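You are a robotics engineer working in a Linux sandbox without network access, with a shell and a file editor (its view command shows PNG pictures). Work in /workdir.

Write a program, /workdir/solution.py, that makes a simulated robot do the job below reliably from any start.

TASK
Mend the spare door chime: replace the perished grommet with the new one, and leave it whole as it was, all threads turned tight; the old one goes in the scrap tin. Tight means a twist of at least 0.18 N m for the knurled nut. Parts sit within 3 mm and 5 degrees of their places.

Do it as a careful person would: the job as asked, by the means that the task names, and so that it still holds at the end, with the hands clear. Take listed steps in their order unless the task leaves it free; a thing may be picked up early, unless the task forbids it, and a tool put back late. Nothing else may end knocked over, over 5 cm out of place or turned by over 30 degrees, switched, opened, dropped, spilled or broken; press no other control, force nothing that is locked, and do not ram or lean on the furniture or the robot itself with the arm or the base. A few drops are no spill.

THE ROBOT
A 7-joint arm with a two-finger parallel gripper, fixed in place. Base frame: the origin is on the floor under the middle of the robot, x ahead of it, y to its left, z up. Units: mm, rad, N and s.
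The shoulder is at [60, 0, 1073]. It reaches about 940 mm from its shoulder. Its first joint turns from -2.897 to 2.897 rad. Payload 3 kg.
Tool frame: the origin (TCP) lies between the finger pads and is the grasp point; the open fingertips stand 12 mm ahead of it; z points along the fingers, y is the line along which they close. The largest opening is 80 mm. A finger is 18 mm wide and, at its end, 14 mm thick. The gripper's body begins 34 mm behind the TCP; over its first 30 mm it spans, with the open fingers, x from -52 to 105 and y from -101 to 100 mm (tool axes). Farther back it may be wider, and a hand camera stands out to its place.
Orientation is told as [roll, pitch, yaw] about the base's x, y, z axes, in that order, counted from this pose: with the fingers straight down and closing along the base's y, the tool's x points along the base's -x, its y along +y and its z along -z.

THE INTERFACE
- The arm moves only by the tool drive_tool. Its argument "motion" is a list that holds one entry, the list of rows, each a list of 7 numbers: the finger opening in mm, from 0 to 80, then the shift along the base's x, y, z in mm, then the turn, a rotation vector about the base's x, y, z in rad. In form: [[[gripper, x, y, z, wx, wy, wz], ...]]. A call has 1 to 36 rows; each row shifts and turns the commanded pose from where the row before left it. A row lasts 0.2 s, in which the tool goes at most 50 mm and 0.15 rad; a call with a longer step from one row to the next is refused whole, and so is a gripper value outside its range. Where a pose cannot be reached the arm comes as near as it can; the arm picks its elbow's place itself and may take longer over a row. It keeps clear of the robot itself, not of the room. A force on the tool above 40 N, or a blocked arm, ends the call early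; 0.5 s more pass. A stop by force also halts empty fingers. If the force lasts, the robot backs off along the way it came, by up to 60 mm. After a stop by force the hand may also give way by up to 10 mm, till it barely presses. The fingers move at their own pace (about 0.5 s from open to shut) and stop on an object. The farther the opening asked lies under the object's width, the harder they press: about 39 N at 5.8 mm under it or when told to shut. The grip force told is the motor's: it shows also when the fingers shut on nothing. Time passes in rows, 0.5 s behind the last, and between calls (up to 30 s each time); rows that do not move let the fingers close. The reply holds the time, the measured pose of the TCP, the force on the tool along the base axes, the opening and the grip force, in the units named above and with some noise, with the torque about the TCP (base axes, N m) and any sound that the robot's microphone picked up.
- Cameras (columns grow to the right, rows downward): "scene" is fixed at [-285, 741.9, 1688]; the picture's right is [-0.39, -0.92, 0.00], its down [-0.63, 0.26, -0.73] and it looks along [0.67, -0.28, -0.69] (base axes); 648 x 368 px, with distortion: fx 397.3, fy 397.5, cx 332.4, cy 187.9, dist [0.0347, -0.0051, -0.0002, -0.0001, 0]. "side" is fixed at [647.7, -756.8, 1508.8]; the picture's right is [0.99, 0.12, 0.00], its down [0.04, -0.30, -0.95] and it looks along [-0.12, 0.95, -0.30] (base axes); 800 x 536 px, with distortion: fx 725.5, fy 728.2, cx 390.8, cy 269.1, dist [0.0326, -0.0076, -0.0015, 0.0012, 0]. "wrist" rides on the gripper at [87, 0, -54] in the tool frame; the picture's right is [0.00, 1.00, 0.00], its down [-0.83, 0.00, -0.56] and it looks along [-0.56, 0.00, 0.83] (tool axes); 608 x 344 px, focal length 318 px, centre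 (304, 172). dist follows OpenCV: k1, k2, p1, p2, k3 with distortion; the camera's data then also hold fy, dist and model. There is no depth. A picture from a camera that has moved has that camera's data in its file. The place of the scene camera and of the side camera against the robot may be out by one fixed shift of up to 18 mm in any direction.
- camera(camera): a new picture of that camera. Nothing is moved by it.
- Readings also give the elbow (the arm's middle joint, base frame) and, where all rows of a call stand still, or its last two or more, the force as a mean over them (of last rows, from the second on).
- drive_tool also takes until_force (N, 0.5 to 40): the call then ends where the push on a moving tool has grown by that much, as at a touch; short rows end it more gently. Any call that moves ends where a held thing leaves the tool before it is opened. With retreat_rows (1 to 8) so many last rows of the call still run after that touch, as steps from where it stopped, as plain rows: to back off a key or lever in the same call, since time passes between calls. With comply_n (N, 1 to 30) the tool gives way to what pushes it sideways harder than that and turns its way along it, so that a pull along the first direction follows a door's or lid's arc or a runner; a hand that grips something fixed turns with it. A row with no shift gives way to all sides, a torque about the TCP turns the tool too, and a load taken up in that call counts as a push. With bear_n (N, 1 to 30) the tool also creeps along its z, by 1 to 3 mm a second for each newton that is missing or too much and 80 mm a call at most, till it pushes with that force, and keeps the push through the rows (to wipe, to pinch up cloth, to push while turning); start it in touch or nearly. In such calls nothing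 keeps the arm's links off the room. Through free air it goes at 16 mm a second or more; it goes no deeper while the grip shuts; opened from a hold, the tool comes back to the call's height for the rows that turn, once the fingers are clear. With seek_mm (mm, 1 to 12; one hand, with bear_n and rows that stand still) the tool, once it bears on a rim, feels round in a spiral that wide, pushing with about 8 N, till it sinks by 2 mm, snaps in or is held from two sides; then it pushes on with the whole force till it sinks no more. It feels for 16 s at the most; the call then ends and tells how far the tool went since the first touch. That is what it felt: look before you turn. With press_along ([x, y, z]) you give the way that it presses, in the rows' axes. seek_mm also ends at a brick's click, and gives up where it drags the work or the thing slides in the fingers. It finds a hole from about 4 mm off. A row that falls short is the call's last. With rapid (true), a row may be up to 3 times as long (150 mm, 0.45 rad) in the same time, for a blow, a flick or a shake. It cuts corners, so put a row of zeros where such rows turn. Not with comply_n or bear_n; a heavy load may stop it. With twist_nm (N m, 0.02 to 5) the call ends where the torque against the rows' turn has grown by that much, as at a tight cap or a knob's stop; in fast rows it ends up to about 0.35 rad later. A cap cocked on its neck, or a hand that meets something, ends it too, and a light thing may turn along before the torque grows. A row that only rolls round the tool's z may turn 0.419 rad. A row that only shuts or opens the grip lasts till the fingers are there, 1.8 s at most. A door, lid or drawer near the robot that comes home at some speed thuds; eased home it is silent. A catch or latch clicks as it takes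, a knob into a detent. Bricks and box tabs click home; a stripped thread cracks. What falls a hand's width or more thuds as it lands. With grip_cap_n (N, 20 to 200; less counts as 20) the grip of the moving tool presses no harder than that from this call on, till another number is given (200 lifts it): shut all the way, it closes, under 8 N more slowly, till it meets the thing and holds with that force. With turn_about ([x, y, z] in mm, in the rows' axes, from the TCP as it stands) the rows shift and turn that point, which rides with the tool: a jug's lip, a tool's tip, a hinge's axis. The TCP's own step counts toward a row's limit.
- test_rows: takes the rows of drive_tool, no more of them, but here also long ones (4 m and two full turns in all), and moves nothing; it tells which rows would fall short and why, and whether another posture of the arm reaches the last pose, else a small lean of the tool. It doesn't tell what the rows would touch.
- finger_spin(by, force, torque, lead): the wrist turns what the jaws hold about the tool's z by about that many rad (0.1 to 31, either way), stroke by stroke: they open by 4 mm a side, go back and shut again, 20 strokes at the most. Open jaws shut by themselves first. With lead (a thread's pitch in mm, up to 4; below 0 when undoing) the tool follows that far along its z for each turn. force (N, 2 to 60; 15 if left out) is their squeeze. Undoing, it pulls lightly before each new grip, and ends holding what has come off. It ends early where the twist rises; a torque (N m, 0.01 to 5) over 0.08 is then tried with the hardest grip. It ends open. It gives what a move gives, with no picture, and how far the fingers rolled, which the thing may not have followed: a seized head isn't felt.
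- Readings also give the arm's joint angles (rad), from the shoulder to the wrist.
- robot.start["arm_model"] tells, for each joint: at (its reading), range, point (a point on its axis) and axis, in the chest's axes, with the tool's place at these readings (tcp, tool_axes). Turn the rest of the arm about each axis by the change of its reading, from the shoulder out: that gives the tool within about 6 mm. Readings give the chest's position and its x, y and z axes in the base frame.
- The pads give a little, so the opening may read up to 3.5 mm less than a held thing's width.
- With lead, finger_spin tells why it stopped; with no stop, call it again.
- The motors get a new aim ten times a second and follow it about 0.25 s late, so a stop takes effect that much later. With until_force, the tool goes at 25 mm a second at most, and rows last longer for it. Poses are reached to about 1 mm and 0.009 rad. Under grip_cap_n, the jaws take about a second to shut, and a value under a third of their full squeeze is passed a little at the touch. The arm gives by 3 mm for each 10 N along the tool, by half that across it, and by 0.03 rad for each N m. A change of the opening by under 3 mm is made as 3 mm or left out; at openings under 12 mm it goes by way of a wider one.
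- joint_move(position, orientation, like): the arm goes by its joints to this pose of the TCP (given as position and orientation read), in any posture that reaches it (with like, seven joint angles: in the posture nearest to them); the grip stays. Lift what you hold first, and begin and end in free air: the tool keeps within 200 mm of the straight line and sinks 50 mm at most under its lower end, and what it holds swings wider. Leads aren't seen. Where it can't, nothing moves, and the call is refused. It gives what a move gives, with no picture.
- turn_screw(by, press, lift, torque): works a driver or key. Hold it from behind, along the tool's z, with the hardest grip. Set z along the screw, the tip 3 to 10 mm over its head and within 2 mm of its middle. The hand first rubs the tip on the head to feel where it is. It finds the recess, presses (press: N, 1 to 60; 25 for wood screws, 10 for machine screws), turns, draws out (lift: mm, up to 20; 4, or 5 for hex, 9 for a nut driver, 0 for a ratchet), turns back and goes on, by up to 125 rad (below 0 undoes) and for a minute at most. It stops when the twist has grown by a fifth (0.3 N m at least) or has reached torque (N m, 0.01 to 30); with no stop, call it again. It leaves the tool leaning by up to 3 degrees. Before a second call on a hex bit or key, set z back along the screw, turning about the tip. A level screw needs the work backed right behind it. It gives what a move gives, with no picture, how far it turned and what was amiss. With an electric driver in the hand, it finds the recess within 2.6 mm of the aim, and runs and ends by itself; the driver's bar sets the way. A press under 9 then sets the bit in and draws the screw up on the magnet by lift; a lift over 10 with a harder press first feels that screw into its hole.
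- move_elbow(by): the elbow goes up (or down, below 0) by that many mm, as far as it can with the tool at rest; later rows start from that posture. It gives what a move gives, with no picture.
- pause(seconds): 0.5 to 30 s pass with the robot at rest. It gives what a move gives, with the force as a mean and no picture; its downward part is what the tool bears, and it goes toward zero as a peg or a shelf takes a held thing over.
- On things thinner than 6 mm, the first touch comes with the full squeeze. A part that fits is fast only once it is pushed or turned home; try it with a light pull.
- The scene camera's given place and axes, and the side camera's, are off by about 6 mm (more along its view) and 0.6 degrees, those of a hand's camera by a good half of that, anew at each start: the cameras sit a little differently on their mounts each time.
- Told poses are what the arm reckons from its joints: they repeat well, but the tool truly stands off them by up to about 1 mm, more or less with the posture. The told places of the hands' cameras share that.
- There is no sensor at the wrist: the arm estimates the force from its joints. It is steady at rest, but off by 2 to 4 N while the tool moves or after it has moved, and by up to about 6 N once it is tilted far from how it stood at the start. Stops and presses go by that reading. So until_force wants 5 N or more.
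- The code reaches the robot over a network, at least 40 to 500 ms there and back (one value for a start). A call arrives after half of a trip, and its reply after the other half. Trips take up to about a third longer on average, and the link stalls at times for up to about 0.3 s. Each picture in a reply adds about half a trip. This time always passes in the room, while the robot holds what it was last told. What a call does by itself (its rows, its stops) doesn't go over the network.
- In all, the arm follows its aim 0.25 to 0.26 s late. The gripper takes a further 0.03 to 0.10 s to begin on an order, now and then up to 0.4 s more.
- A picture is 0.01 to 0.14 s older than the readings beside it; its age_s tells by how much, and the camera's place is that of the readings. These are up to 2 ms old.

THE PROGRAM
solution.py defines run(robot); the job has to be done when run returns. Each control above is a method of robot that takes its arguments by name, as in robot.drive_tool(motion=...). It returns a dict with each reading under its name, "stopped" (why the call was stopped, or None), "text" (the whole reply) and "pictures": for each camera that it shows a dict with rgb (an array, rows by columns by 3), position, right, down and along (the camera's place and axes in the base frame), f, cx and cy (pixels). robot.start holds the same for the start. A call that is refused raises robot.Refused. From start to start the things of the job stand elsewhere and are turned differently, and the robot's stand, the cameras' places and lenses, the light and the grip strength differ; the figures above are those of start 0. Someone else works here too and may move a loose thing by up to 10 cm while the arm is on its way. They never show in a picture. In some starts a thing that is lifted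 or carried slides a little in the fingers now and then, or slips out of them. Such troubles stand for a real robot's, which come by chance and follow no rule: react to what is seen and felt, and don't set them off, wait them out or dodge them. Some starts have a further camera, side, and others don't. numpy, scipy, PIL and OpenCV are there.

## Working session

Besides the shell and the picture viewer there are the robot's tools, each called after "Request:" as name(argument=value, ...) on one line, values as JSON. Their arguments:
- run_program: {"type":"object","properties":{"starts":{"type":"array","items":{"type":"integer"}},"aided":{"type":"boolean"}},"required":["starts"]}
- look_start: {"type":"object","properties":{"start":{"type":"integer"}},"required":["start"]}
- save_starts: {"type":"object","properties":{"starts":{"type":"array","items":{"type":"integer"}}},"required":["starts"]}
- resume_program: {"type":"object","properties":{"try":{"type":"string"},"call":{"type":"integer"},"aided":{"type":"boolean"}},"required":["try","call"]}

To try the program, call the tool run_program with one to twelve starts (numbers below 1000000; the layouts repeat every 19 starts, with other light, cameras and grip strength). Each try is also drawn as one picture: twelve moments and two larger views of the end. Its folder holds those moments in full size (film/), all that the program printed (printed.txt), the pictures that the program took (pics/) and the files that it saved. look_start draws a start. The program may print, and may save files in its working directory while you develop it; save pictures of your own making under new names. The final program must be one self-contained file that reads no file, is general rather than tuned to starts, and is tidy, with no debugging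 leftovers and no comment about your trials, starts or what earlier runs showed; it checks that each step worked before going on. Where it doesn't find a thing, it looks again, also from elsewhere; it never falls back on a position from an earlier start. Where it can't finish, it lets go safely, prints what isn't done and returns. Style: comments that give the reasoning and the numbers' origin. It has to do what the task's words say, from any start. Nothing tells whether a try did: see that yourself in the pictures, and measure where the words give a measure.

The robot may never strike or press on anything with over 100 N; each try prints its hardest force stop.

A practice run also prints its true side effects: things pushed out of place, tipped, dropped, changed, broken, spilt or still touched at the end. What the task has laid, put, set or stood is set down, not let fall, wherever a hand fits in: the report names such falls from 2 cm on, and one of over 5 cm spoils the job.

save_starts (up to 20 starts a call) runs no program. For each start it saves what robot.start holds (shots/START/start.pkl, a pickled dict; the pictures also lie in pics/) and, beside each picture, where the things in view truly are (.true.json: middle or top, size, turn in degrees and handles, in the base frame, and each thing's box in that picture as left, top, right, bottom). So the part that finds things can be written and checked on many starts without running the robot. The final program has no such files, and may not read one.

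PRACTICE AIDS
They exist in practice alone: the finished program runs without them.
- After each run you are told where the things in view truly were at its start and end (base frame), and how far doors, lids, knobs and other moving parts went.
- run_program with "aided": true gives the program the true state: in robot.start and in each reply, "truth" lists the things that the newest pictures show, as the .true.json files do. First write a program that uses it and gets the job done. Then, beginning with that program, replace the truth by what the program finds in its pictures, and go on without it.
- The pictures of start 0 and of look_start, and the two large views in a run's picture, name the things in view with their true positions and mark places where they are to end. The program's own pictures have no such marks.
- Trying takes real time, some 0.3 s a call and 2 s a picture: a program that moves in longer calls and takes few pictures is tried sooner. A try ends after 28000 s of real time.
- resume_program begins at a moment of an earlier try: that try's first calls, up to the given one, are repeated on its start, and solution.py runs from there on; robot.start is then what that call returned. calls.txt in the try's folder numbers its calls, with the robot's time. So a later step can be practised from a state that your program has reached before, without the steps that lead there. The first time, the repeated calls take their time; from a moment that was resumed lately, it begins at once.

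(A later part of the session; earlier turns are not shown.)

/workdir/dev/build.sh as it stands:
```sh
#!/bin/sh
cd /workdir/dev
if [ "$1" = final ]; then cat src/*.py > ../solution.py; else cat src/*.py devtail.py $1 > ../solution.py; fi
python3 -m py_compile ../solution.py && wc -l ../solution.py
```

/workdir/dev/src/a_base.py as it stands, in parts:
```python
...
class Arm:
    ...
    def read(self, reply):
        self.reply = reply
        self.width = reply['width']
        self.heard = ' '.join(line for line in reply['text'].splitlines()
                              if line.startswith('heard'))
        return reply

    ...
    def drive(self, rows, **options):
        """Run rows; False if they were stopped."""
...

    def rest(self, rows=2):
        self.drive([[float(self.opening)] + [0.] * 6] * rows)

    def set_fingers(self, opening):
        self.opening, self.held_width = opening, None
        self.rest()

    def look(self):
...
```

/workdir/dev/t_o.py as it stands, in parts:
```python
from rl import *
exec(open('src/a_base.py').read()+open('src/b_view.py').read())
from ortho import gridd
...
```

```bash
        """Stand the held round part on a free place."""
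        part, blocked = self.held, []
        for place in self.free_places(part)[:400:4]:
            if all(apart(place, other) > 40 for other in blocked):
                centre = place + UP * part.shape.size[2] / 2
                pose = self.round_pose(centre)
                if pose and self.lay(centre, pose):
                    return
                blocked.append(place)
        raise Trouble(f'there is no free place for the {part.name}')
E
cat > src/f_job.py <<'E'


# ------------------------------------------------------------------- the job

class Job(Worker):
    """The repair. Each step can be begun again from whatever state it left."""

    BENCH = 900.        # rough height of the bench top; it is measured later
    TIGHT = 0.24        # N m: the 0.18 asked, and the reading's error
    LOOSE = 5.5         # the nut comes off its thread this far above its seat
    ATTEMPTS = 8        # at each step

    def __init__(self, robot):
        super().__init__(robot)
        self.nut = Part('knurled nut', NUT, (0, 0, RIB_TOP + 7.5))
        self.cover = Part('cover', COVER, (0, 0, 45))
        self.new, self.tin = Part('new grommet', NEW), Part('scrap tin', TIN)
        self.old = self.bar = None
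        self.caps, self.views, self.rests = [], [], {}
        # For each bar: itself, the grommets under it and the caps over it.
        self.stacks = [
            (Part(name, shape, (0, y, PLATE_TOP + 14)),
             [Part('old grommet', SOUND, (x, y, PLATE_TOP + 5.5)) for x in (-peg, peg)],
             [Part('keeper cap', CAP, (x, y, PLATE_TOP + 24)) for x in (-peg, peg)])
            for name, shape, y, peg in BARS]

    def steps(self):
        return [
            ('find the chime', self.survey),
            ('find places for the cover and the bar', self.make_room),
            ('undo the nut', self.undo_nut),
            ('lift the cover off', lambda: self.remove(self.cover)),
            ('find the perished grommet', self.find_perished),
            ('pull the first keeper cap off', lambda: self.pull_cap(self.caps[0])),
            ('pull the second keeper cap off', lambda: self.pull_cap(self.caps[1])),
            ('lift the tone bar off', lambda: self.remove(self.bar)),
            ('put the old grommet in the tin', self.scrap_old),
            ('fit the new grommet', self.fit_grommet),
            ('put the tone bar back', self.fit_bar),
            ('press the first keeper cap on', lambda: self.fit_cap(self.caps[0])),
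            ('press the second keeper cap on', lambda: self.fit_cap(self.caps[1])),
            ('put the cover back', self.fit_cover),
            ('screw the nut on tight', self.fit_nut)]

    # -- getting to know the place

    def sight_chime(self):
        """Find the chime in a fixed camera and confirm it with the hand's."""
        arm = self.arm
        for camera in ('scene', 'side', 'scene'):
            if camera not in self.robot.start['pictures']:
                continue
            picture = self.robot.camera(camera=camera)['pictures'][camera]
            _, frame = match_chime(View(picture, BASE), (0, 0), 1000, 5.,
                                   np.radians(np.arange(-180, 180, 7.5)), self.BENCH)
            arm.set_frame(frame)
            for view in self.look_round([((0, -40, 30), 90, 0.15, 340)]):
                headings = frame.heading + np.radians(np.arange(-8, 9, 2))
                _, frame = max((match_chime(
                    view.moved_to(BASE), frame.origin, 280, 2.5, headings,
                    self.BENCH + rise) for rise in range(-30, 31, 15)),
                    key=lambda match: match[0])
                frame, share = fit_frame([view], frame, [0] * 6 + [5, 5, 10, 0.03])
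                if share > 0.6:
                    arm.set_frame(frame)
                    return view
        raise Trouble('the chime is nowhere to be seen')

    def survey(self):
        """Measure the chime's place and the hand camera's mount together."""
        # Views with the hand turned and tilted tell the two apart.
        close = [((0, -25, 55), yaw, tilt, 195) for yaw, tilt in (
            (0, 0.6), (0, 0.), (90, 0.), (180, 0.6), (180, 0.))]
        stations = [*self.ROUND[:2], *close[:3], *self.ROUND[2:], *close[3:]]
        views = [self.sight_chime(), *self.look_round(stations)]
        frame, share = fit_frame(views, self.arm.frame,
                                 [0.008] * 3 + [5] * 6 + [0.02])
        if share < 0.8 or len(views) < 7:
            raise Trouble('the views of the chime do not agree')
        self.arm.set_frame(frame)
        self.views = [view.moved_to(frame) for view in views]
        self.sight = Sight(self.views)
        self.bench = Bench(self.views, self.sight)
        self.bench.parts = [self.tin, self.new, self.nut, self.cover] + [
            part for bar, grommets, caps in self.stacks
            for part in (bar, *grommets, *caps)]

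    def cover_place(self):
        """The middle and yaw at which the cover best stands on the bench."""
        bench = self.bench
        heights = bench.heights(self.new)
        room = bench.room(heights) * (heights == 0)
        places = np.dstack([bench.places, heights])[::2][room[::2] > 60]
        shoulder = self.arm.frame.from_base(SHOULDER)
        options = []
        for yaw in (0., -np.pi / 2):
            foot = grid(np.add(SHELL, (4, -4, 4, -4)), 0, 12.) @ about_z(yaw).T
            gaps = bench.under(room, places[:, None] + foot).min(1) - 4
            for place, gap in zip(places[gaps > -2], gaps[gaps > -2]):
                cost = (apart(place, (0, 0)) + 15 * max(6 - gap, 0)
                        + 3 * max(apart(place, shoulder) - 700, 0))
                options.append((cost, place + UP * 30, yaw))
        if not options:
            raise Trouble('there is no free place for the cover')
        return min(options, key=lambda option: option[0])[1:]

    def make_room(self):
        """Choose where the cover and the bar will rest, and keep that free."""
        centre, yaw = self.cover_place()
        bars = [bar for bar, _, _ in self.stacks]
        self.rests = {bar: [(ON_RESTS + (x, 0, 0), 0.) for x in (0, -12, 12)]
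                      for bar in bars}
        self.rests[self.cover] = [(centre, yaw), (centre, yaw + np.pi)]
        self.kept_free = {bar: ON_RESTS + corners((-84, 84, -30, 30)) for bar in bars}
        self.kept_free[self.cover] = centre + corners(SHELL) @ about_z(yaw).T

    def find_perished(self):
        """The perished grommet is tan; the sound ones are black."""
        grommets = [(grommet, stack) for stack in self.stacks for grommet in stack[1]]
        flank = np.vstack([circle(13, z, np.arange(-115, -64, 10))[0] for z in (-3, -1, 1)])
        tan = np.zeros(len(grommets))
        stations = [((x, 0, 30), 90, tilt, 220) for tilt in (-0.1, 0.1) for x in (-40, 40)]
        for count, view in enumerate(self.look_round(stations), 1):
            for index, (grommet, _) in enumerate(grommets):
                pixels = view.project(grommet.centre + flank)
                tan[index] += (sample(self.sight.like(view, TAN), pixels).mean()
                               - sample(self.sight.like(view, BLACK), pixels).mean())
            second, first = np.sort(tan)[-2:] / count
            if count > 1 and first > 0.2 and second < 0:
                self.old, (self.bar, _, self.caps) = grommets[tan.argmax()]
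                self.old.shape, self.new.home = PERISHED, self.old.home
                return
        raise Trouble('no one grommet looks perished')

    # -- keeping order

    def recover(self):
        """Empty the hand, and find whatever is lost."""
        if self.held:
            self.put_aside()
        for part in self.bench.parts if self.bench else ():
            if part.centre is None:
                self.search(part, self.views)
        self.views = []     # things may be moved: old pictures are no use later

    def put_aside(self, goal=None):
        part = self.held
        if part.shape.round:
            return self.park()
        goal = goal or next((goal for goal in self.rests[part] if self.can_visit(
            self.hold.level_pose(*goal))), None)
        if not (goal and self.lay(goal[0], self.hold.level_pose(*goal))):
            raise Trouble(f'the {part.name} cannot be laid down')

    def clear(self, *areas, but=None):
        """Move the small parts away that lie in or beside the given areas."""
        bench = self.bench
        taken = cv2.dilate(np.any([bench.footprint(area) for area in areas],
                                  axis=0).astype('f4'), disc(10))
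        for part in bench.parts:
            if (part.shape.round and part is not but and not part.is_home(7)
                    and bench.under(taken, part.centre)):
                self.take(part)
                self.park()
                self.recover()

    def stand_up(self, part):
        """Turn a round part, by as many grips as it takes, onto its end."""
        for _ in range(6):
            if part.lean < 0.05:
                return
            self.take(part)
            self.park()
            self.recover()
        raise Trouble(f'the {part.name} does not stay upright')

    # -- taking apart

    def go_straight(self, position, yaw):
        arm = self.arm
        arm.follow([(position, arm.unwind(position, yaw), 0.)], step=10.)

    def spin_nut(self, angle, force, rise):
        """Turn the nut, gripping it where it stands `rise` mm over its seat."""
        arm = self.arm
        self.go_straight(self.nut.home + UP * (6.5 + rise), FACING)
        arm.read(self.robot.finger_spin(by=angle, lead=np.sign(angle), force=force))
        arm.resync()
        arm.set_fingers(NUT.opening)

    def undo_nut(self):
        arm, nut = self.arm, self.nut
        if not nut.is_home(self.LOOSE + 3):
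            return
        self.reach_for(nut)
        rise = nut.centre[2] - nut.home[2]
        for _ in range(8):
            if rise >= self.LOOSE - 1:
                self.go_straight(nut.home + UP * (6.5 + self.LOOSE), FACING)
                nut.centre = at_height(nut.centre, nut.home[2] + self.LOOSE)
                self.close_on(nut)
                if not arm.feel_to(arm.aim[2] + 12, force=10.):
                    self.park()
                    return
                self.held = None
                arm.set_fingers(NUT.opening)
            # Two turns at a time, as the hand creeps upwards while it spins.
            # The thread's pitch is 1 mm.
            self.spin_nut(-12.6, 25 if rise else 45, rise)
            rise = min(rise + 2, self.LOOSE)
        raise Trouble('the nut does not come off its stud')

    def remove(self, part):
        """Lift the cover or the bar off and lay it on its resting place."""
        self.clear(corners(FLANGE), self.kept_free[part])
        self.put_aside(self.take(part, self.rests[part]))

    def pull_cap(self, cap):
        if cap.is_home(5):
            self.clear(corners(FLANGE))
            self.take(cap)
            self.park()

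    def in_tin(self, part):
        place = (part.centre - self.tin.centre) @ self.tin.axes
        return (abs(place) < (44, 32, 12)).all()

    def scrap_old(self):
        old, tin = self.old, self.tin
        if not self.in_tin(old):
            self.clear(corners(FLANGE), but=old)
            self.take(old)
            self.new.home_seen = old.home_seen
            for view in self.look_at(tin.centre, FACING, 0., 160):
                self.expect(tin, view)
            # The tin's floor lies 4 mm above the bench.
            centre = at_height(tin.centre, 4 + 5.5)
            pose = self.round_pose(centre)
            if not (pose and self.lay(centre, pose)):
                tin.lose()
                raise Trouble('the hand does not get into the tin')
            self.recover()
        for view in self.look_at(tin.centre, FACING, 0.3, 200):
            self.expect(tin, view)
            self.expect(old, view)
        if not self.in_tin(old):
            raise Trouble('the old grommet lies beside the tin')

    # -- putting together

    def lower_home(self, meets, proud=0.):
        """Lower the held part over its peg or stud, and let go of it.

        It meets that `meets` mm above its seat, and is to stay `proud` mm up.
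        """
        arm, part = self.arm, self.held
        _, seat, (_, yaw, _) = part.home_seen
        seat = at_height(seat, part.home[2])

        def pose(rise):
            if part.shape.round:
                return self.hold.pose(seat + UP * rise, yaw, self.hold.tilt)
            return self.hold.level_pose(seat + UP * rise, 0.)

        def too_high():
            return arm.position[2] - pose(proud)[0][2] > 2.5

        self.go(*pose(meets + 14))
        if self.see_hold()[0]:
            if abs(self.hold.tilt - arm.tilt) > 0.1:
                raise Trouble(f'the {part.name} has turned in the fingers')
            arm.follow([(pose(meets + 14)[0], arm.yaw, self.hold.tilt)], step=5.)
        # Short moves on the way down steer out the joints' friction.
        for rise in (10, 7.5, 5, 3):
            position = pose(meets + rise)[0]
            if arm.feel_to(position[2], aside=0.6 * (position - arm.position)[:2]):
                break
        else:
            arm.feel_to(pose(proud - 7)[0][2])
        if too_high():
            self.see_hold()
        if too_high():
            arm.drive([[0.] * 7] * 2, bear_n=8, seek_mm=4)
            arm.resync()
            arm.feel_to(pose(proud - 7)[0][2], force=8.)
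        if too_high():
            raise Trouble(f'the {part.name} does not go down to its place')
        self.let_go(part.home + UP * proud)

    def check_home(self, part):
        """It has to look just as it did before it was taken off."""
        seen, _, (position, yaw, tilt) = part.home_seen
        self.go(position + UP * self.HOVER, yaw, tilt)
        self.arm.set_fingers(part.shape.opening)
        part.centre, part.axes = at_height(seen, part.home[2]), np.eye(3)
        self.expect(part, self.arm.look())
        # From there, each mm too high looks like 0.9 mm too far away.
        if apart(part.centre, seen) > 1.5 or not part.is_home():
            part.lose()
            raise Trouble(f'the {part.name} does not sit as it did')

    def bring_home(self, part, meets, proud=0.):
        if part.is_home(proud + 2.5):
            return
        self.clear(corners(FLANGE), but=part)
        if part.shape.round:
            self.stand_up(part)
        self.take(part, () if part.shape.round else [(part.home, 0.)])
        self.lower_home(meets, proud)

    def fit_grommet(self):
        self.bring_home(self.new, PEG_TOP - PLATE_TOP)
        self.check_home(self.new)

    def fit_bar(self):
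        self.bring_home(self.bar, PEG_TOP - PLATE_TOP - 11)
        self.check_home(self.bar)

    def fit_cap(self, cap):
        arm = self.arm
        self.bring_home(cap, PEG_TOP - PLATE_TOP - 17, 2.)
        # Pressed with the shut fingertips, it cannot slide in the grip.
        top = cap.home + UP * (7 + TIPS)
        self.go(top + UP * 12, FACING, 0.)
        arm.set_fingers(0.)
        arm.feel_to(top[2] - 4)
        idle = arm.force[2]
        for _ in range(14):
            arm.shift(-UP * 1.5, give=25.)
            if 'snap' in arm.heard or arm.force[2] - idle > 28:
                break
        self.check_home(cap)

    def fit_cover(self):
        # The stud first meets the underside of its top, 58 mm up.
        self.bring_home(self.cover, STUD_TOP - 58 + 3)
        self.check_home(self.cover)

    def twist(self):
        """Mean torque against eight small clockwise steps of the hand."""
        arm, readings = self.arm, []
        for _ in range(8):
            arm.follow([(arm.aim, arm.yaw - 0.015, 0.)])
            readings.append(arm.reply['wrist_torque'][2])
        return np.mean(readings[2:])

    def fit_nut(self):
        arm, nut = self.arm, self.nut
        self.bring_home(nut, STUD_TOP - RIB_TOP, self.LOOSE)
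        arm.set_fingers(NUT.opening)
        if apart(arm.aim, nut.home) > 5:
            self.go(nut.home + UP * 30, FACING, 0.)
        for rise in np.arange(nut.centre[2] - nut.home[2], 0.8, -2):
            self.spin_nut(12.6, 15, rise)
        nut.centre = nut.home
        for _ in range(8):
            self.go_straight(nut.home + UP * 6.5, FACING + 0.8)
            idle = self.twist()
            arm.set_fingers(0.)
            arm.follow([(arm.aim, arm.yaw - 1.2, 0.)])
            torque = self.twist() - idle
            arm.set_fingers(NUT.opening)
            if torque > self.TIGHT:
                self.check_home(nut)
                return
        nut.lose()
        raise Trouble('the nut does not get tight')

    # -- the whole

    def attempt(self, task, step):
        for _ in range(self.ATTEMPTS):
            try:
                self.recover()
                step()
                return True
            except Slipped:
                print(f'{task}: the {self.held.name} slipped out of the fingers')
                self.held.lose(self.arm.position)
                self.held = None
            except Trouble as trouble:
                print(f'{task}: {trouble}')
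        return False

    def withdraw(self):
        """Set down what may still be held, and take the hand clear."""
        arm = self.arm
        if self.held:
            arm.held_width = None
            arm.feel_to(5.)
            arm.set_fingers(self.held.shape.opening)
        arm.feel_to(max(arm.aim[2], 200), force=15., step=5.)

    def work(self):
        steps = self.steps()
        while steps and self.attempt(*steps[0]):
            del steps[0]
        self.withdraw()
        print('Not done: ' + '; '.join(task for task, _ in steps) if steps
              else 'The chime is mended.')


def run(robot):
    Job(robot).work()
E
python3 - <<'E'
p='/workdir/dev/devtail.py'; s=open(p).read()
a=s.index("_steps = Job.steps"); b=s.index("_print = print")
s=s[:a]+'''def _att(s, task, step):
    log('==', task, 'call', _DEV['n']); _DEV['task'] = task
_wrapm(Job, 'attempt', None, _att)
_wrapm(Job, 'check_home', None, lambda s, part: log('  check_home', part.name, 'seen', part.home_seen[0], part.home_seen[1]))
'''+s[b:]
s=s.replace("lambda s, r, part, view: log('  still'","lambda s, r, part, view, *a: log('  still'")
s=s.replace("j = _DEV['job']; _print('last:', _DEV.get('task'))","j = _DEV['job']")
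open(p,'w').write(s)
E
./build.sh
```

```text
1734 ../solution.py
```

Request:
run_program(starts=[1], aided=true)

```text
start 1: the program ran to its end; ended at 748 s after 447 calls; force stops 0; side effects: none; picture: runs/019_start1/film.png
truly, at the start (base frame, mm): new grommet middle [498.0, 360.0, 917.0], turned 159.0 degrees; chime cover middle [511.0, 511.0, 945.0], turned -45.0 degrees; knurled nut middle [511.0, 511.0, 984.0], turned -45.0 degrees; chime scrap top [248.0, 629.0, 904.0], turned -64.0 degrees; scrap tin middle [248.0, 629.0, 914.0], turned -64.0 degrees
truly, at the end (base frame, mm): new grommet middle [498.0, 361.0, 917.0], turned 154.0 degrees; grommet middle [514.0, 449.0, 928.0], turned -45.0 degrees; grommet middle [514.0, 568.0, 928.0], turned -45.0 degrees; grommet middle [568.0, 514.0, 928.0], turned -45.0 degrees; long tone bar middle [392.0, 442.0, 927.0], turned -45.0 degrees; short tone bar middle [541.0, 541.0, 936.0], turned -45.0 degrees; chime cover middle [653.0, 370.0, 930.0], turned -135.0 degrees; keeper cap middle [329.0, 567.0, 907.0], turned -45.0 degrees; keeper cap middle [538.0, 300.0, 907.0], turned -45.0 degrees; keeper cap middle [514.0, 568.0, 946.0], turned -45.0 degrees; keeper cap middle [568.0, 514.0, 946.0], turned -45.0 degrees; knurled nut middle [375.0, 580.0, 909.0], turned -63.0 degrees; perished grommet middle [250.0, 630.0, 909.0], turned -45.0 degrees; chime scrap top [248.0, 629.0, 904.0], turned -64.0 degrees; battery tester spring contact middle [682.0, 260.0, 925.0], slid to -0.0 (shut 0.0, open 6.0); battery tester middle [720.0, 253.0, 915.0], turned -53.0 degrees
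truly, parts that move: battery tester spring contact slides from 0 (shut) to 6 (open) mm: -0 at the start, -0 to -0 on the way, -0 at the end; anchors drawer of the organizer slides from 0 (shut) to 110 (open) mm: 0 at the start, 0 to 0 on the way, 0 at the end; faucet drawer of the organizer slides from 0 (shut) to 110 (open) mm: 0 at the start, 0 to 0 on the way, 0 at the end; washers drawer of the organizer slides from 0 (shut) to 110 (open) mm: -0 at the start, -0 to -0 on the way, -0 at the end; spare drawer of the organizer slides from 0 (shut) to 110 (open) mm: 0 at the start, 0 to 0 on the way, 0 at the end; felt drawer of the organizer slides from 0 (shut) to 110 (open) mm: 0 at the start, 0 to 0 on the way, 0 at the end; battery tester button slides from 0 (shut) to 2 (open) mm: -0 at the start, -0 to -0 on the way, -0 at the end; workbench right drawer slides from 0 (shut) to 370 (open) mm: 0 at the start, 0 to 0 on the way, 0 at the end
undo the nut: the knurled nut slipped out of the fingers
fit the new grommet: the fingers closed to 20.2 mm on the new grommet
fit the new grommet: the fingers closed to 20.2 mm on the new grommet
fit the new grommet: the fingers closed to 20.2 mm on the new grommet
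fit the new grommet: the fingers closed to 20.2 mm on the new grommet
fit the new grommet: the fingers closed to 20.2 mm on the new grommet
fit the new grommet: the fingers closed to 20.2 mm on the new grommet
fit the new grommet: the fingers closed to 20.2 mm on the new grommet
fit the new grommet: the fingers closed to 20.4 mm on the new grommet
Not done: fit the new grommet; put the tone bar back; press the first keeper cap on; press the second keeper cap on; put the cover back; screw the nut on tight
```

```bash
cd /workdir; grep -v '^#' runs/019_start1/log.txt | sed -n '/== undo/,$p' | cut -c1-200 | head -75;  grep -B8 -A1 'left the tool' runs/019_start1/log.txt | grep -v miss| cut -c1-220
```

```text
== undo the nut call 74
  go [  0.    0.  122.8] 90 0
  still knurled nut True rating 0.66 [-0.18 -0.07 82.5 ] true-est [-0.9 -0.1  1.7] tilt 0 yaw 0
  still knurled nut True rating 0.62 [-0.77 -0.4  82.5 ] true-est [-0.3  0.2  0.7] tilt 0 yaw 0
  go [-167.62  -51.34   31.94] 60 0
!! undo the nut: the knurled nut slipped out of the fingers
  spot knurled nut [(0.75, [-144.0, -48.0, 7.0])]
  examine knurled nut True rating 0.68 [-145.11  -48.23    7.51] lean 2 0 true-est [-0.8  0.3  1.7] tilt 0 yaw -18
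== lift the cover off call 114
  go [ -0.    0.  110.5] 180 0
  still cover True rating 0.71 [-0.5   0.03 45.  ] true-est [-0.6 -0.2  0.2] tilt 0 yaw 0
  still cover True rating 0.58 [-0.46  0.13 45.  ] true-est [-0.6 -0.3  0.2] tilt 0 yaw 0
  go [200.    -0.22  78.44] 90 0
  hold cover  still 0.60 [-0.1 -0.  31.8] -1.1 moved 0.61 [-0.5 -0.  30.5] 0.5 TRUE [-0.2  0.8 30.1] tilt 0 yaw -90 (hand yaw 90 tilt -0 w 39.8)
  still cover True rating 0.74 [199.8    0.76  30.  ] true-est [-0.8  0.3  0.2] tilt 0 yaw -90
== find the perished grommet call 135
== pull the first keeper cap off call 143
  go [-46.  -42.   86.8] 90 0
  still keeper cap True rating 0.73 [-45.91 -43.6   46.  ] true-est [-1.   1.5  0.2] tilt 0 yaw 0
  still keeper cap True rating 0.65 [-46.47 -43.98  46.  ] true-est [-0.5  1.9  0.2] tilt 0 yaw 0
  go [-168.    -91.98   31.34] 90 0
  hold keeper cap  still 0.50 [0.  0.  6.2] -0.5 moved 0.50 [ 0.  -0.   6.2] -0.6 TRUE [-2.   0.6  4.9] tilt 0 yaw 0 (hand yaw 90 tilt 0 w 16.1)
  still keeper cap True rating 0.72 [-168.08  -91.63    7.  ] true-est [-1.1  1.9  0.2] tilt 0 yaw 0
== pull the second keeper cap off call 165
  go [ 46.  -42.   86.8] 90 0
  still keeper cap True rating 0.73 [ 46.04 -43.1   46.  ] true-est [-1.1  1.3  0.2] tilt 0 yaw 0
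  still keeper cap True rating 0.61 [ 45.47 -43.41  46.  ] true-est [-0.5  1.6  0.2] tilt 0 yaw 0
  go [ 168.   -132.01   30.94] 90 0
  hold keeper cap  still 0.56 [-0.   0.   5.9] 2.5 moved 0.56 [-0.   0.   5.9] 2.6 TRUE [-1.8  0.5  5.1] tilt 0 yaw 0 (hand yaw 90 tilt -0 w 16.1)
  still keeper cap True rating 0.72 [ 168.28 -132.1     7.  ] true-est [-0.7  2.3  0.2] tilt 0 yaw 0
== lift the tone bar off call 187
  go [-26.  -42.   80.5] 180 0
  still long bar True rating 0.53 [  0.07 -42.15  36.  ] true-est [-1.   0.9  0.2] tilt 0 yaw 0
  still long bar True rating 0.49 [  0.08 -41.92  36.  ] true-est [-1.1  0.7  0.2] tilt 0 yaw 0
  go [ -61.23 -133.     54.64] 180 0
  hold long bar  still 0.49 [26.2  0.   9.8] -0.2 moved 0.50 [25.4  0.  10.6] 0.3 TRUE [25.2 -0.1  9.7] tilt 0 yaw 0 (hand yaw 180 tilt 0 w 18.7)
  still long bar True rating 0.58 [ -35.32 -132.74   27.  ] true-est [-0.8 -0.5  0.2] tilt 0 yaw 0
== put the old grommet in the tin call 207
  go [-46.  -42.   69.8] 90 0
  still old grommet True rating 0.69 [-46.4 -43.3  27.5] true-est [-0.5  1.2  0.7] tilt 0 yaw 0
  still old grommet True rating 0.51 [-46.73 -42.38  27.5 ] true-est [-0.2  0.3  0.7] tilt 0 yaw 0
  still scrap tin True rating 0.56 [-268.75 -101.08   14.  ] true-est [-1.5 -2.4  0.2] tilt 0 yaw -19
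  go [-268.75 -102.16   34.94] 90 0
  hold old grommet  still 0.60 [-1.1 -0.   7.7] 3.5 moved 0.60 [-1.1  0.   7.7] 3.5 TRUE [-0.8  0.3  6.6] tilt 0 yaw 0 (hand yaw 90 tilt 0 w 25.0)
  still old grommet True rating 0.69 [-269.31 -102.11    9.5 ] true-est [-0.2  0.7 -0.3] tilt 0 yaw 0
  still scrap tin True rating 0.61 [-269.6  -103.93   14.  ] true-est [-0.6  0.4  0.2] tilt 0 yaw -19
  still old grommet True rating 0.8 [-268.99 -100.59    9.5 ] true-est [-0.5 -0.8 -0.3] tilt 0 yaw 0
== fit the new grommet call 239
  go [  97.28 -116.03   60.3 ] 45 0
  still new grommet True rating 0.74 [  96.44 -116.63   17.5 ] true-est [ 0.4  0.7 -0.3] tilt 0 yaw -156
  still new grommet True rating 0.65 [  95.73 -117.11   17.5 ] true-est [ 1.1  1.2 -0.3] tilt 0 yaw -156
!! fit the new grommet: the fingers closed to 20.2 mm on the new grommet
  spot new grommet [(0.8, [98.0, -115.0, 17.0])]
  examine new grommet True rating 0.79 [  97.26 -116.15   17.42] lean 6 0 true-est [-0.5  0.3 -0.2] tilt 0 yaw -156
  go [  97.26 -116.15   60.36] 45 0
  still new grommet True rating 0.76 [  96.47 -116.73   17.5 ] true-est [ 0.3  0.8 -0.3] tilt 0 yaw -156
  still new grommet True rating 0.61 [  95.86 -117.28   17.5 ] true-est [ 1.   1.4 -0.3] tilt 0 yaw -156
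!! fit the new grommet: the fingers closed to 20.2 mm on the new grommet
  spot new grommet [(0.8, [98.0, -116.0, 17.0])]
  examine new grommet True rating 0.78 [  97.39 -116.51   17.46] lean 6 0 true-est [-1.3 -0.1 -0.2] tilt 0 yaw -157
  go [  97.39 -116.51   60.55] 45 0
  still new grommet True rating 0.73 [  96.6  -116.96   17.5 ] true-est [-0.5  0.4 -0.3] tilt 0 yaw -157
  still new grommet True rating 0.64 [  96.24 -117.01   17.5 ] true-est [-0.1  0.4 -0.3] tilt 0 yaw -157
!! fit the new grommet: the fingers closed to 20.2 mm on the new grommet
  spot new grommet [(0.8, [98.0, -116.0, 17.0])]
  examine new grommet True rating 0.78 [  97.25 -116.4    17.45] lean 3 0 true-est [-1.1 -0.2 -0.2] tilt 0 yaw -158
  go [  97.25 -116.4    60.49] 45 0
  still new grommet True rating 0.75 [  96.2 -116.8   17.5] true-est [-0.1  0.2 -0.3] tilt 0 yaw -158
  still new grommet True rating 0.64 [  95.81 -117.22   17.5 ] true-est [ 0.3  0.6 -0.3] tilt 0 yaw -158
!! fit the new grommet: the fingers closed to 20.2 mm on the new grommet
  spot new grommet [(0.8, [98.0, -115.0, 16.0])]
  examine new grommet True rating 0.78 [  97.11 -116.2    17.23] lean 5 0 true-est [-1.  -0.4  0. ] tilt 0 yaw -158
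  go [  97.11 -116.2    60.39] 45 0
  still new grommet True rating 0.74 [  96.41 -116.86   17.5 ] true-est [-0.3  0.3 -0.3] tilt 0 yaw -158
  still new grommet True rating 0.64 [  95.74 -116.86   17.5 ] true-est [ 0.4  0.3 -0.3] tilt 0 yaw -158
# 92 drive_ 2 t 288.4 [-0.5 -0.7 99.6] F [-0.6, -1.3, -0.7] Tz 0.07 w 36.2  
# 93 drive_ 27 t 294.6 [ 0.3  0.5 94.6] F [-0.1, -0.2, 2.2] Tz 0.03 w 36.2  
# 94 drive_ 2 t 296.0 [-0.5  0.4 94.4] F [-2.1, 1.2, 1.7] Tz 0.03 w 25.2  
# 95 drive_ 6 t 298.0 [ -0.    0.6 106. ] F [-1.3, -1.0, -0.1] Tz 0.0 w 25.2 {'until_force': 10.0} 
  go [-167.62  -51.34   31.94] 60 0
# 97 drive_ 1 t 299.4 [  0.3   0.7 109. ] F [0.2, -1.1, 0.1] Tz 0.03 w 25.2  
# 98 drive_ 11 t 302.4 [-165.9  -49.9   44.7] F [-0.7, -0.6, 1.4] Tz 0.04 w 0.0  stopped in row 11: the held thing left the tool; the commanded pose is now the measured one
!! undo the nut: the knurled nut slipped out of the fingers
```

```bash
cd /workdir/dev; python3 - <<'E'
p='src/a_base.py'; s=open(p).read()
s=s.replace('''    def rest(self, rows=2):
        self.drive([[float(self.opening)] + [0.] * 6] * rows)

    def set_fingers(self, opening):
        self.opening, self.held_width = opening, None
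        self.rest()
''','''    def rest(self, rows=2, **options):
        self.drive([[float(self.opening)] + [0.] * 6] * rows, **options)

    def set_fingers(self, opening, gently=False):
        self.opening, self.held_width = opening, None
        self.rest(4 if gently else 2, grip_cap_n=20 if gently else 200)
''')
open(p,'w').write(s)
p='src/e_hand.py'; s=open(p).read()
s=s.replace('''        arm.set_fingers(0.)
        # Rigid parts read up to 1 mm under their width, rubber up to 4.3.
''','''        # The full grip would squash a grommet by 6 mm, and its hole with it.
        arm.set_fingers(0., gently=part.shape.through)
        # Rigid parts read up to 1 mm under their width, rubber up to 4.
''')
open(p,'w').write(s)
E
./build.sh
```

```text
1735 ../solution.py
```

Request:
run_program(starts=[1], aided=true)

```text
start 1: the program ran to its end; ended at 917 s after 451 calls; force stops 0; side effects: none; picture: runs/020_start1/film.png
truly, at the start (base frame, mm): new grommet middle [498.0, 360.0, 917.0], turned 159.0 degrees; chime cover middle [511.0, 511.0, 945.0], turned -45.0 degrees; knurled nut middle [511.0, 511.0, 984.0], turned -45.0 degrees; chime scrap top [248.0, 629.0, 904.0], turned -64.0 degrees; scrap tin middle [248.0, 629.0, 914.0], turned -64.0 degrees
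truly, at the end (base frame, mm): new grommet middle [449.0, 514.0, 928.0], turned -156.0 degrees; chime cover middle [512.0, 512.0, 945.0], turned -45.0 degrees; knurled nut middle [511.0, 511.0, 984.0], turned -40.0 degrees; perished grommet middle [247.0, 630.0, 909.0], turned -44.0 degrees; chime scrap top [248.0, 629.0, 904.0], turned -64.0 degrees; torch middle [585.0, 727.0, 922.0], turned -155.0 degrees; tape measure middle [734.0, 663.0, 933.0], turned 165.0 degrees; scrap tin middle [248.0, 629.0, 914.0], turned -64.0 degrees; battery tester spring contact middle [682.0, 260.0, 925.0], slid to -0.0 (shut 0.0, open 6.0); rubber mallet middle [904.0, 437.0, 929.0], turned 143.0 degrees; battery tester middle [720.0, 253.0, 915.0], turned -53.0 degrees; battery tester button middle [712.0, 222.0, 920.0], slid to -0.0 (shut 0.0, open 2.0); workbench right drawer middle [656.0, 384.0, 731.0], slid to 0.0 (shut 0.0, open 370.0); anchors drawer of the organizer middle [493.0, 930.0, 1099.0], slid to 0.0 (shut 0.0, open 110.0); faucet drawer of the organizer middle [493.0, 930.0, 1014.0], slid to 0.0 (shut 0.0, open 110.0); spackle tub middle [744.0, 689.0, 1423.0], turned -23.0 degrees
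truly, parts that move: battery tester spring contact slides from 0 (shut) to 6 (open) mm: -0 at the start, -0 to -0 on the way, -0 at the end; anchors drawer of the organizer slides from 0 (shut) to 110 (open) mm: 0 at the start, 0 to 0 on the way, 0 at the end; faucet drawer of the organizer slides from 0 (shut) to 110 (open) mm: 0 at the start, 0 to 0 on the way, 0 at the end; washers drawer of the organizer slides from 0 (shut) to 110 (open) mm: -0 at the start, -0 to -0 on the way, -0 at the end; spare drawer of the organizer slides from 0 (shut) to 110 (open) mm: 0 at the start, 0 to 0 on the way, 0 at the end; felt drawer of the organizer slides from 0 (shut) to 110 (open) mm: 0 at the start, 0 to 0 on the way, 0 at the end; battery tester button slides from 0 (shut) to 2 (open) mm: -0 at the start, -0 to -0 on the way, -0 at the end; workbench right drawer slides from 0 (shut) to 370 (open) mm: 0 at the start, 0 to 0 on the way, 0 at the end
The chime is mended.
```

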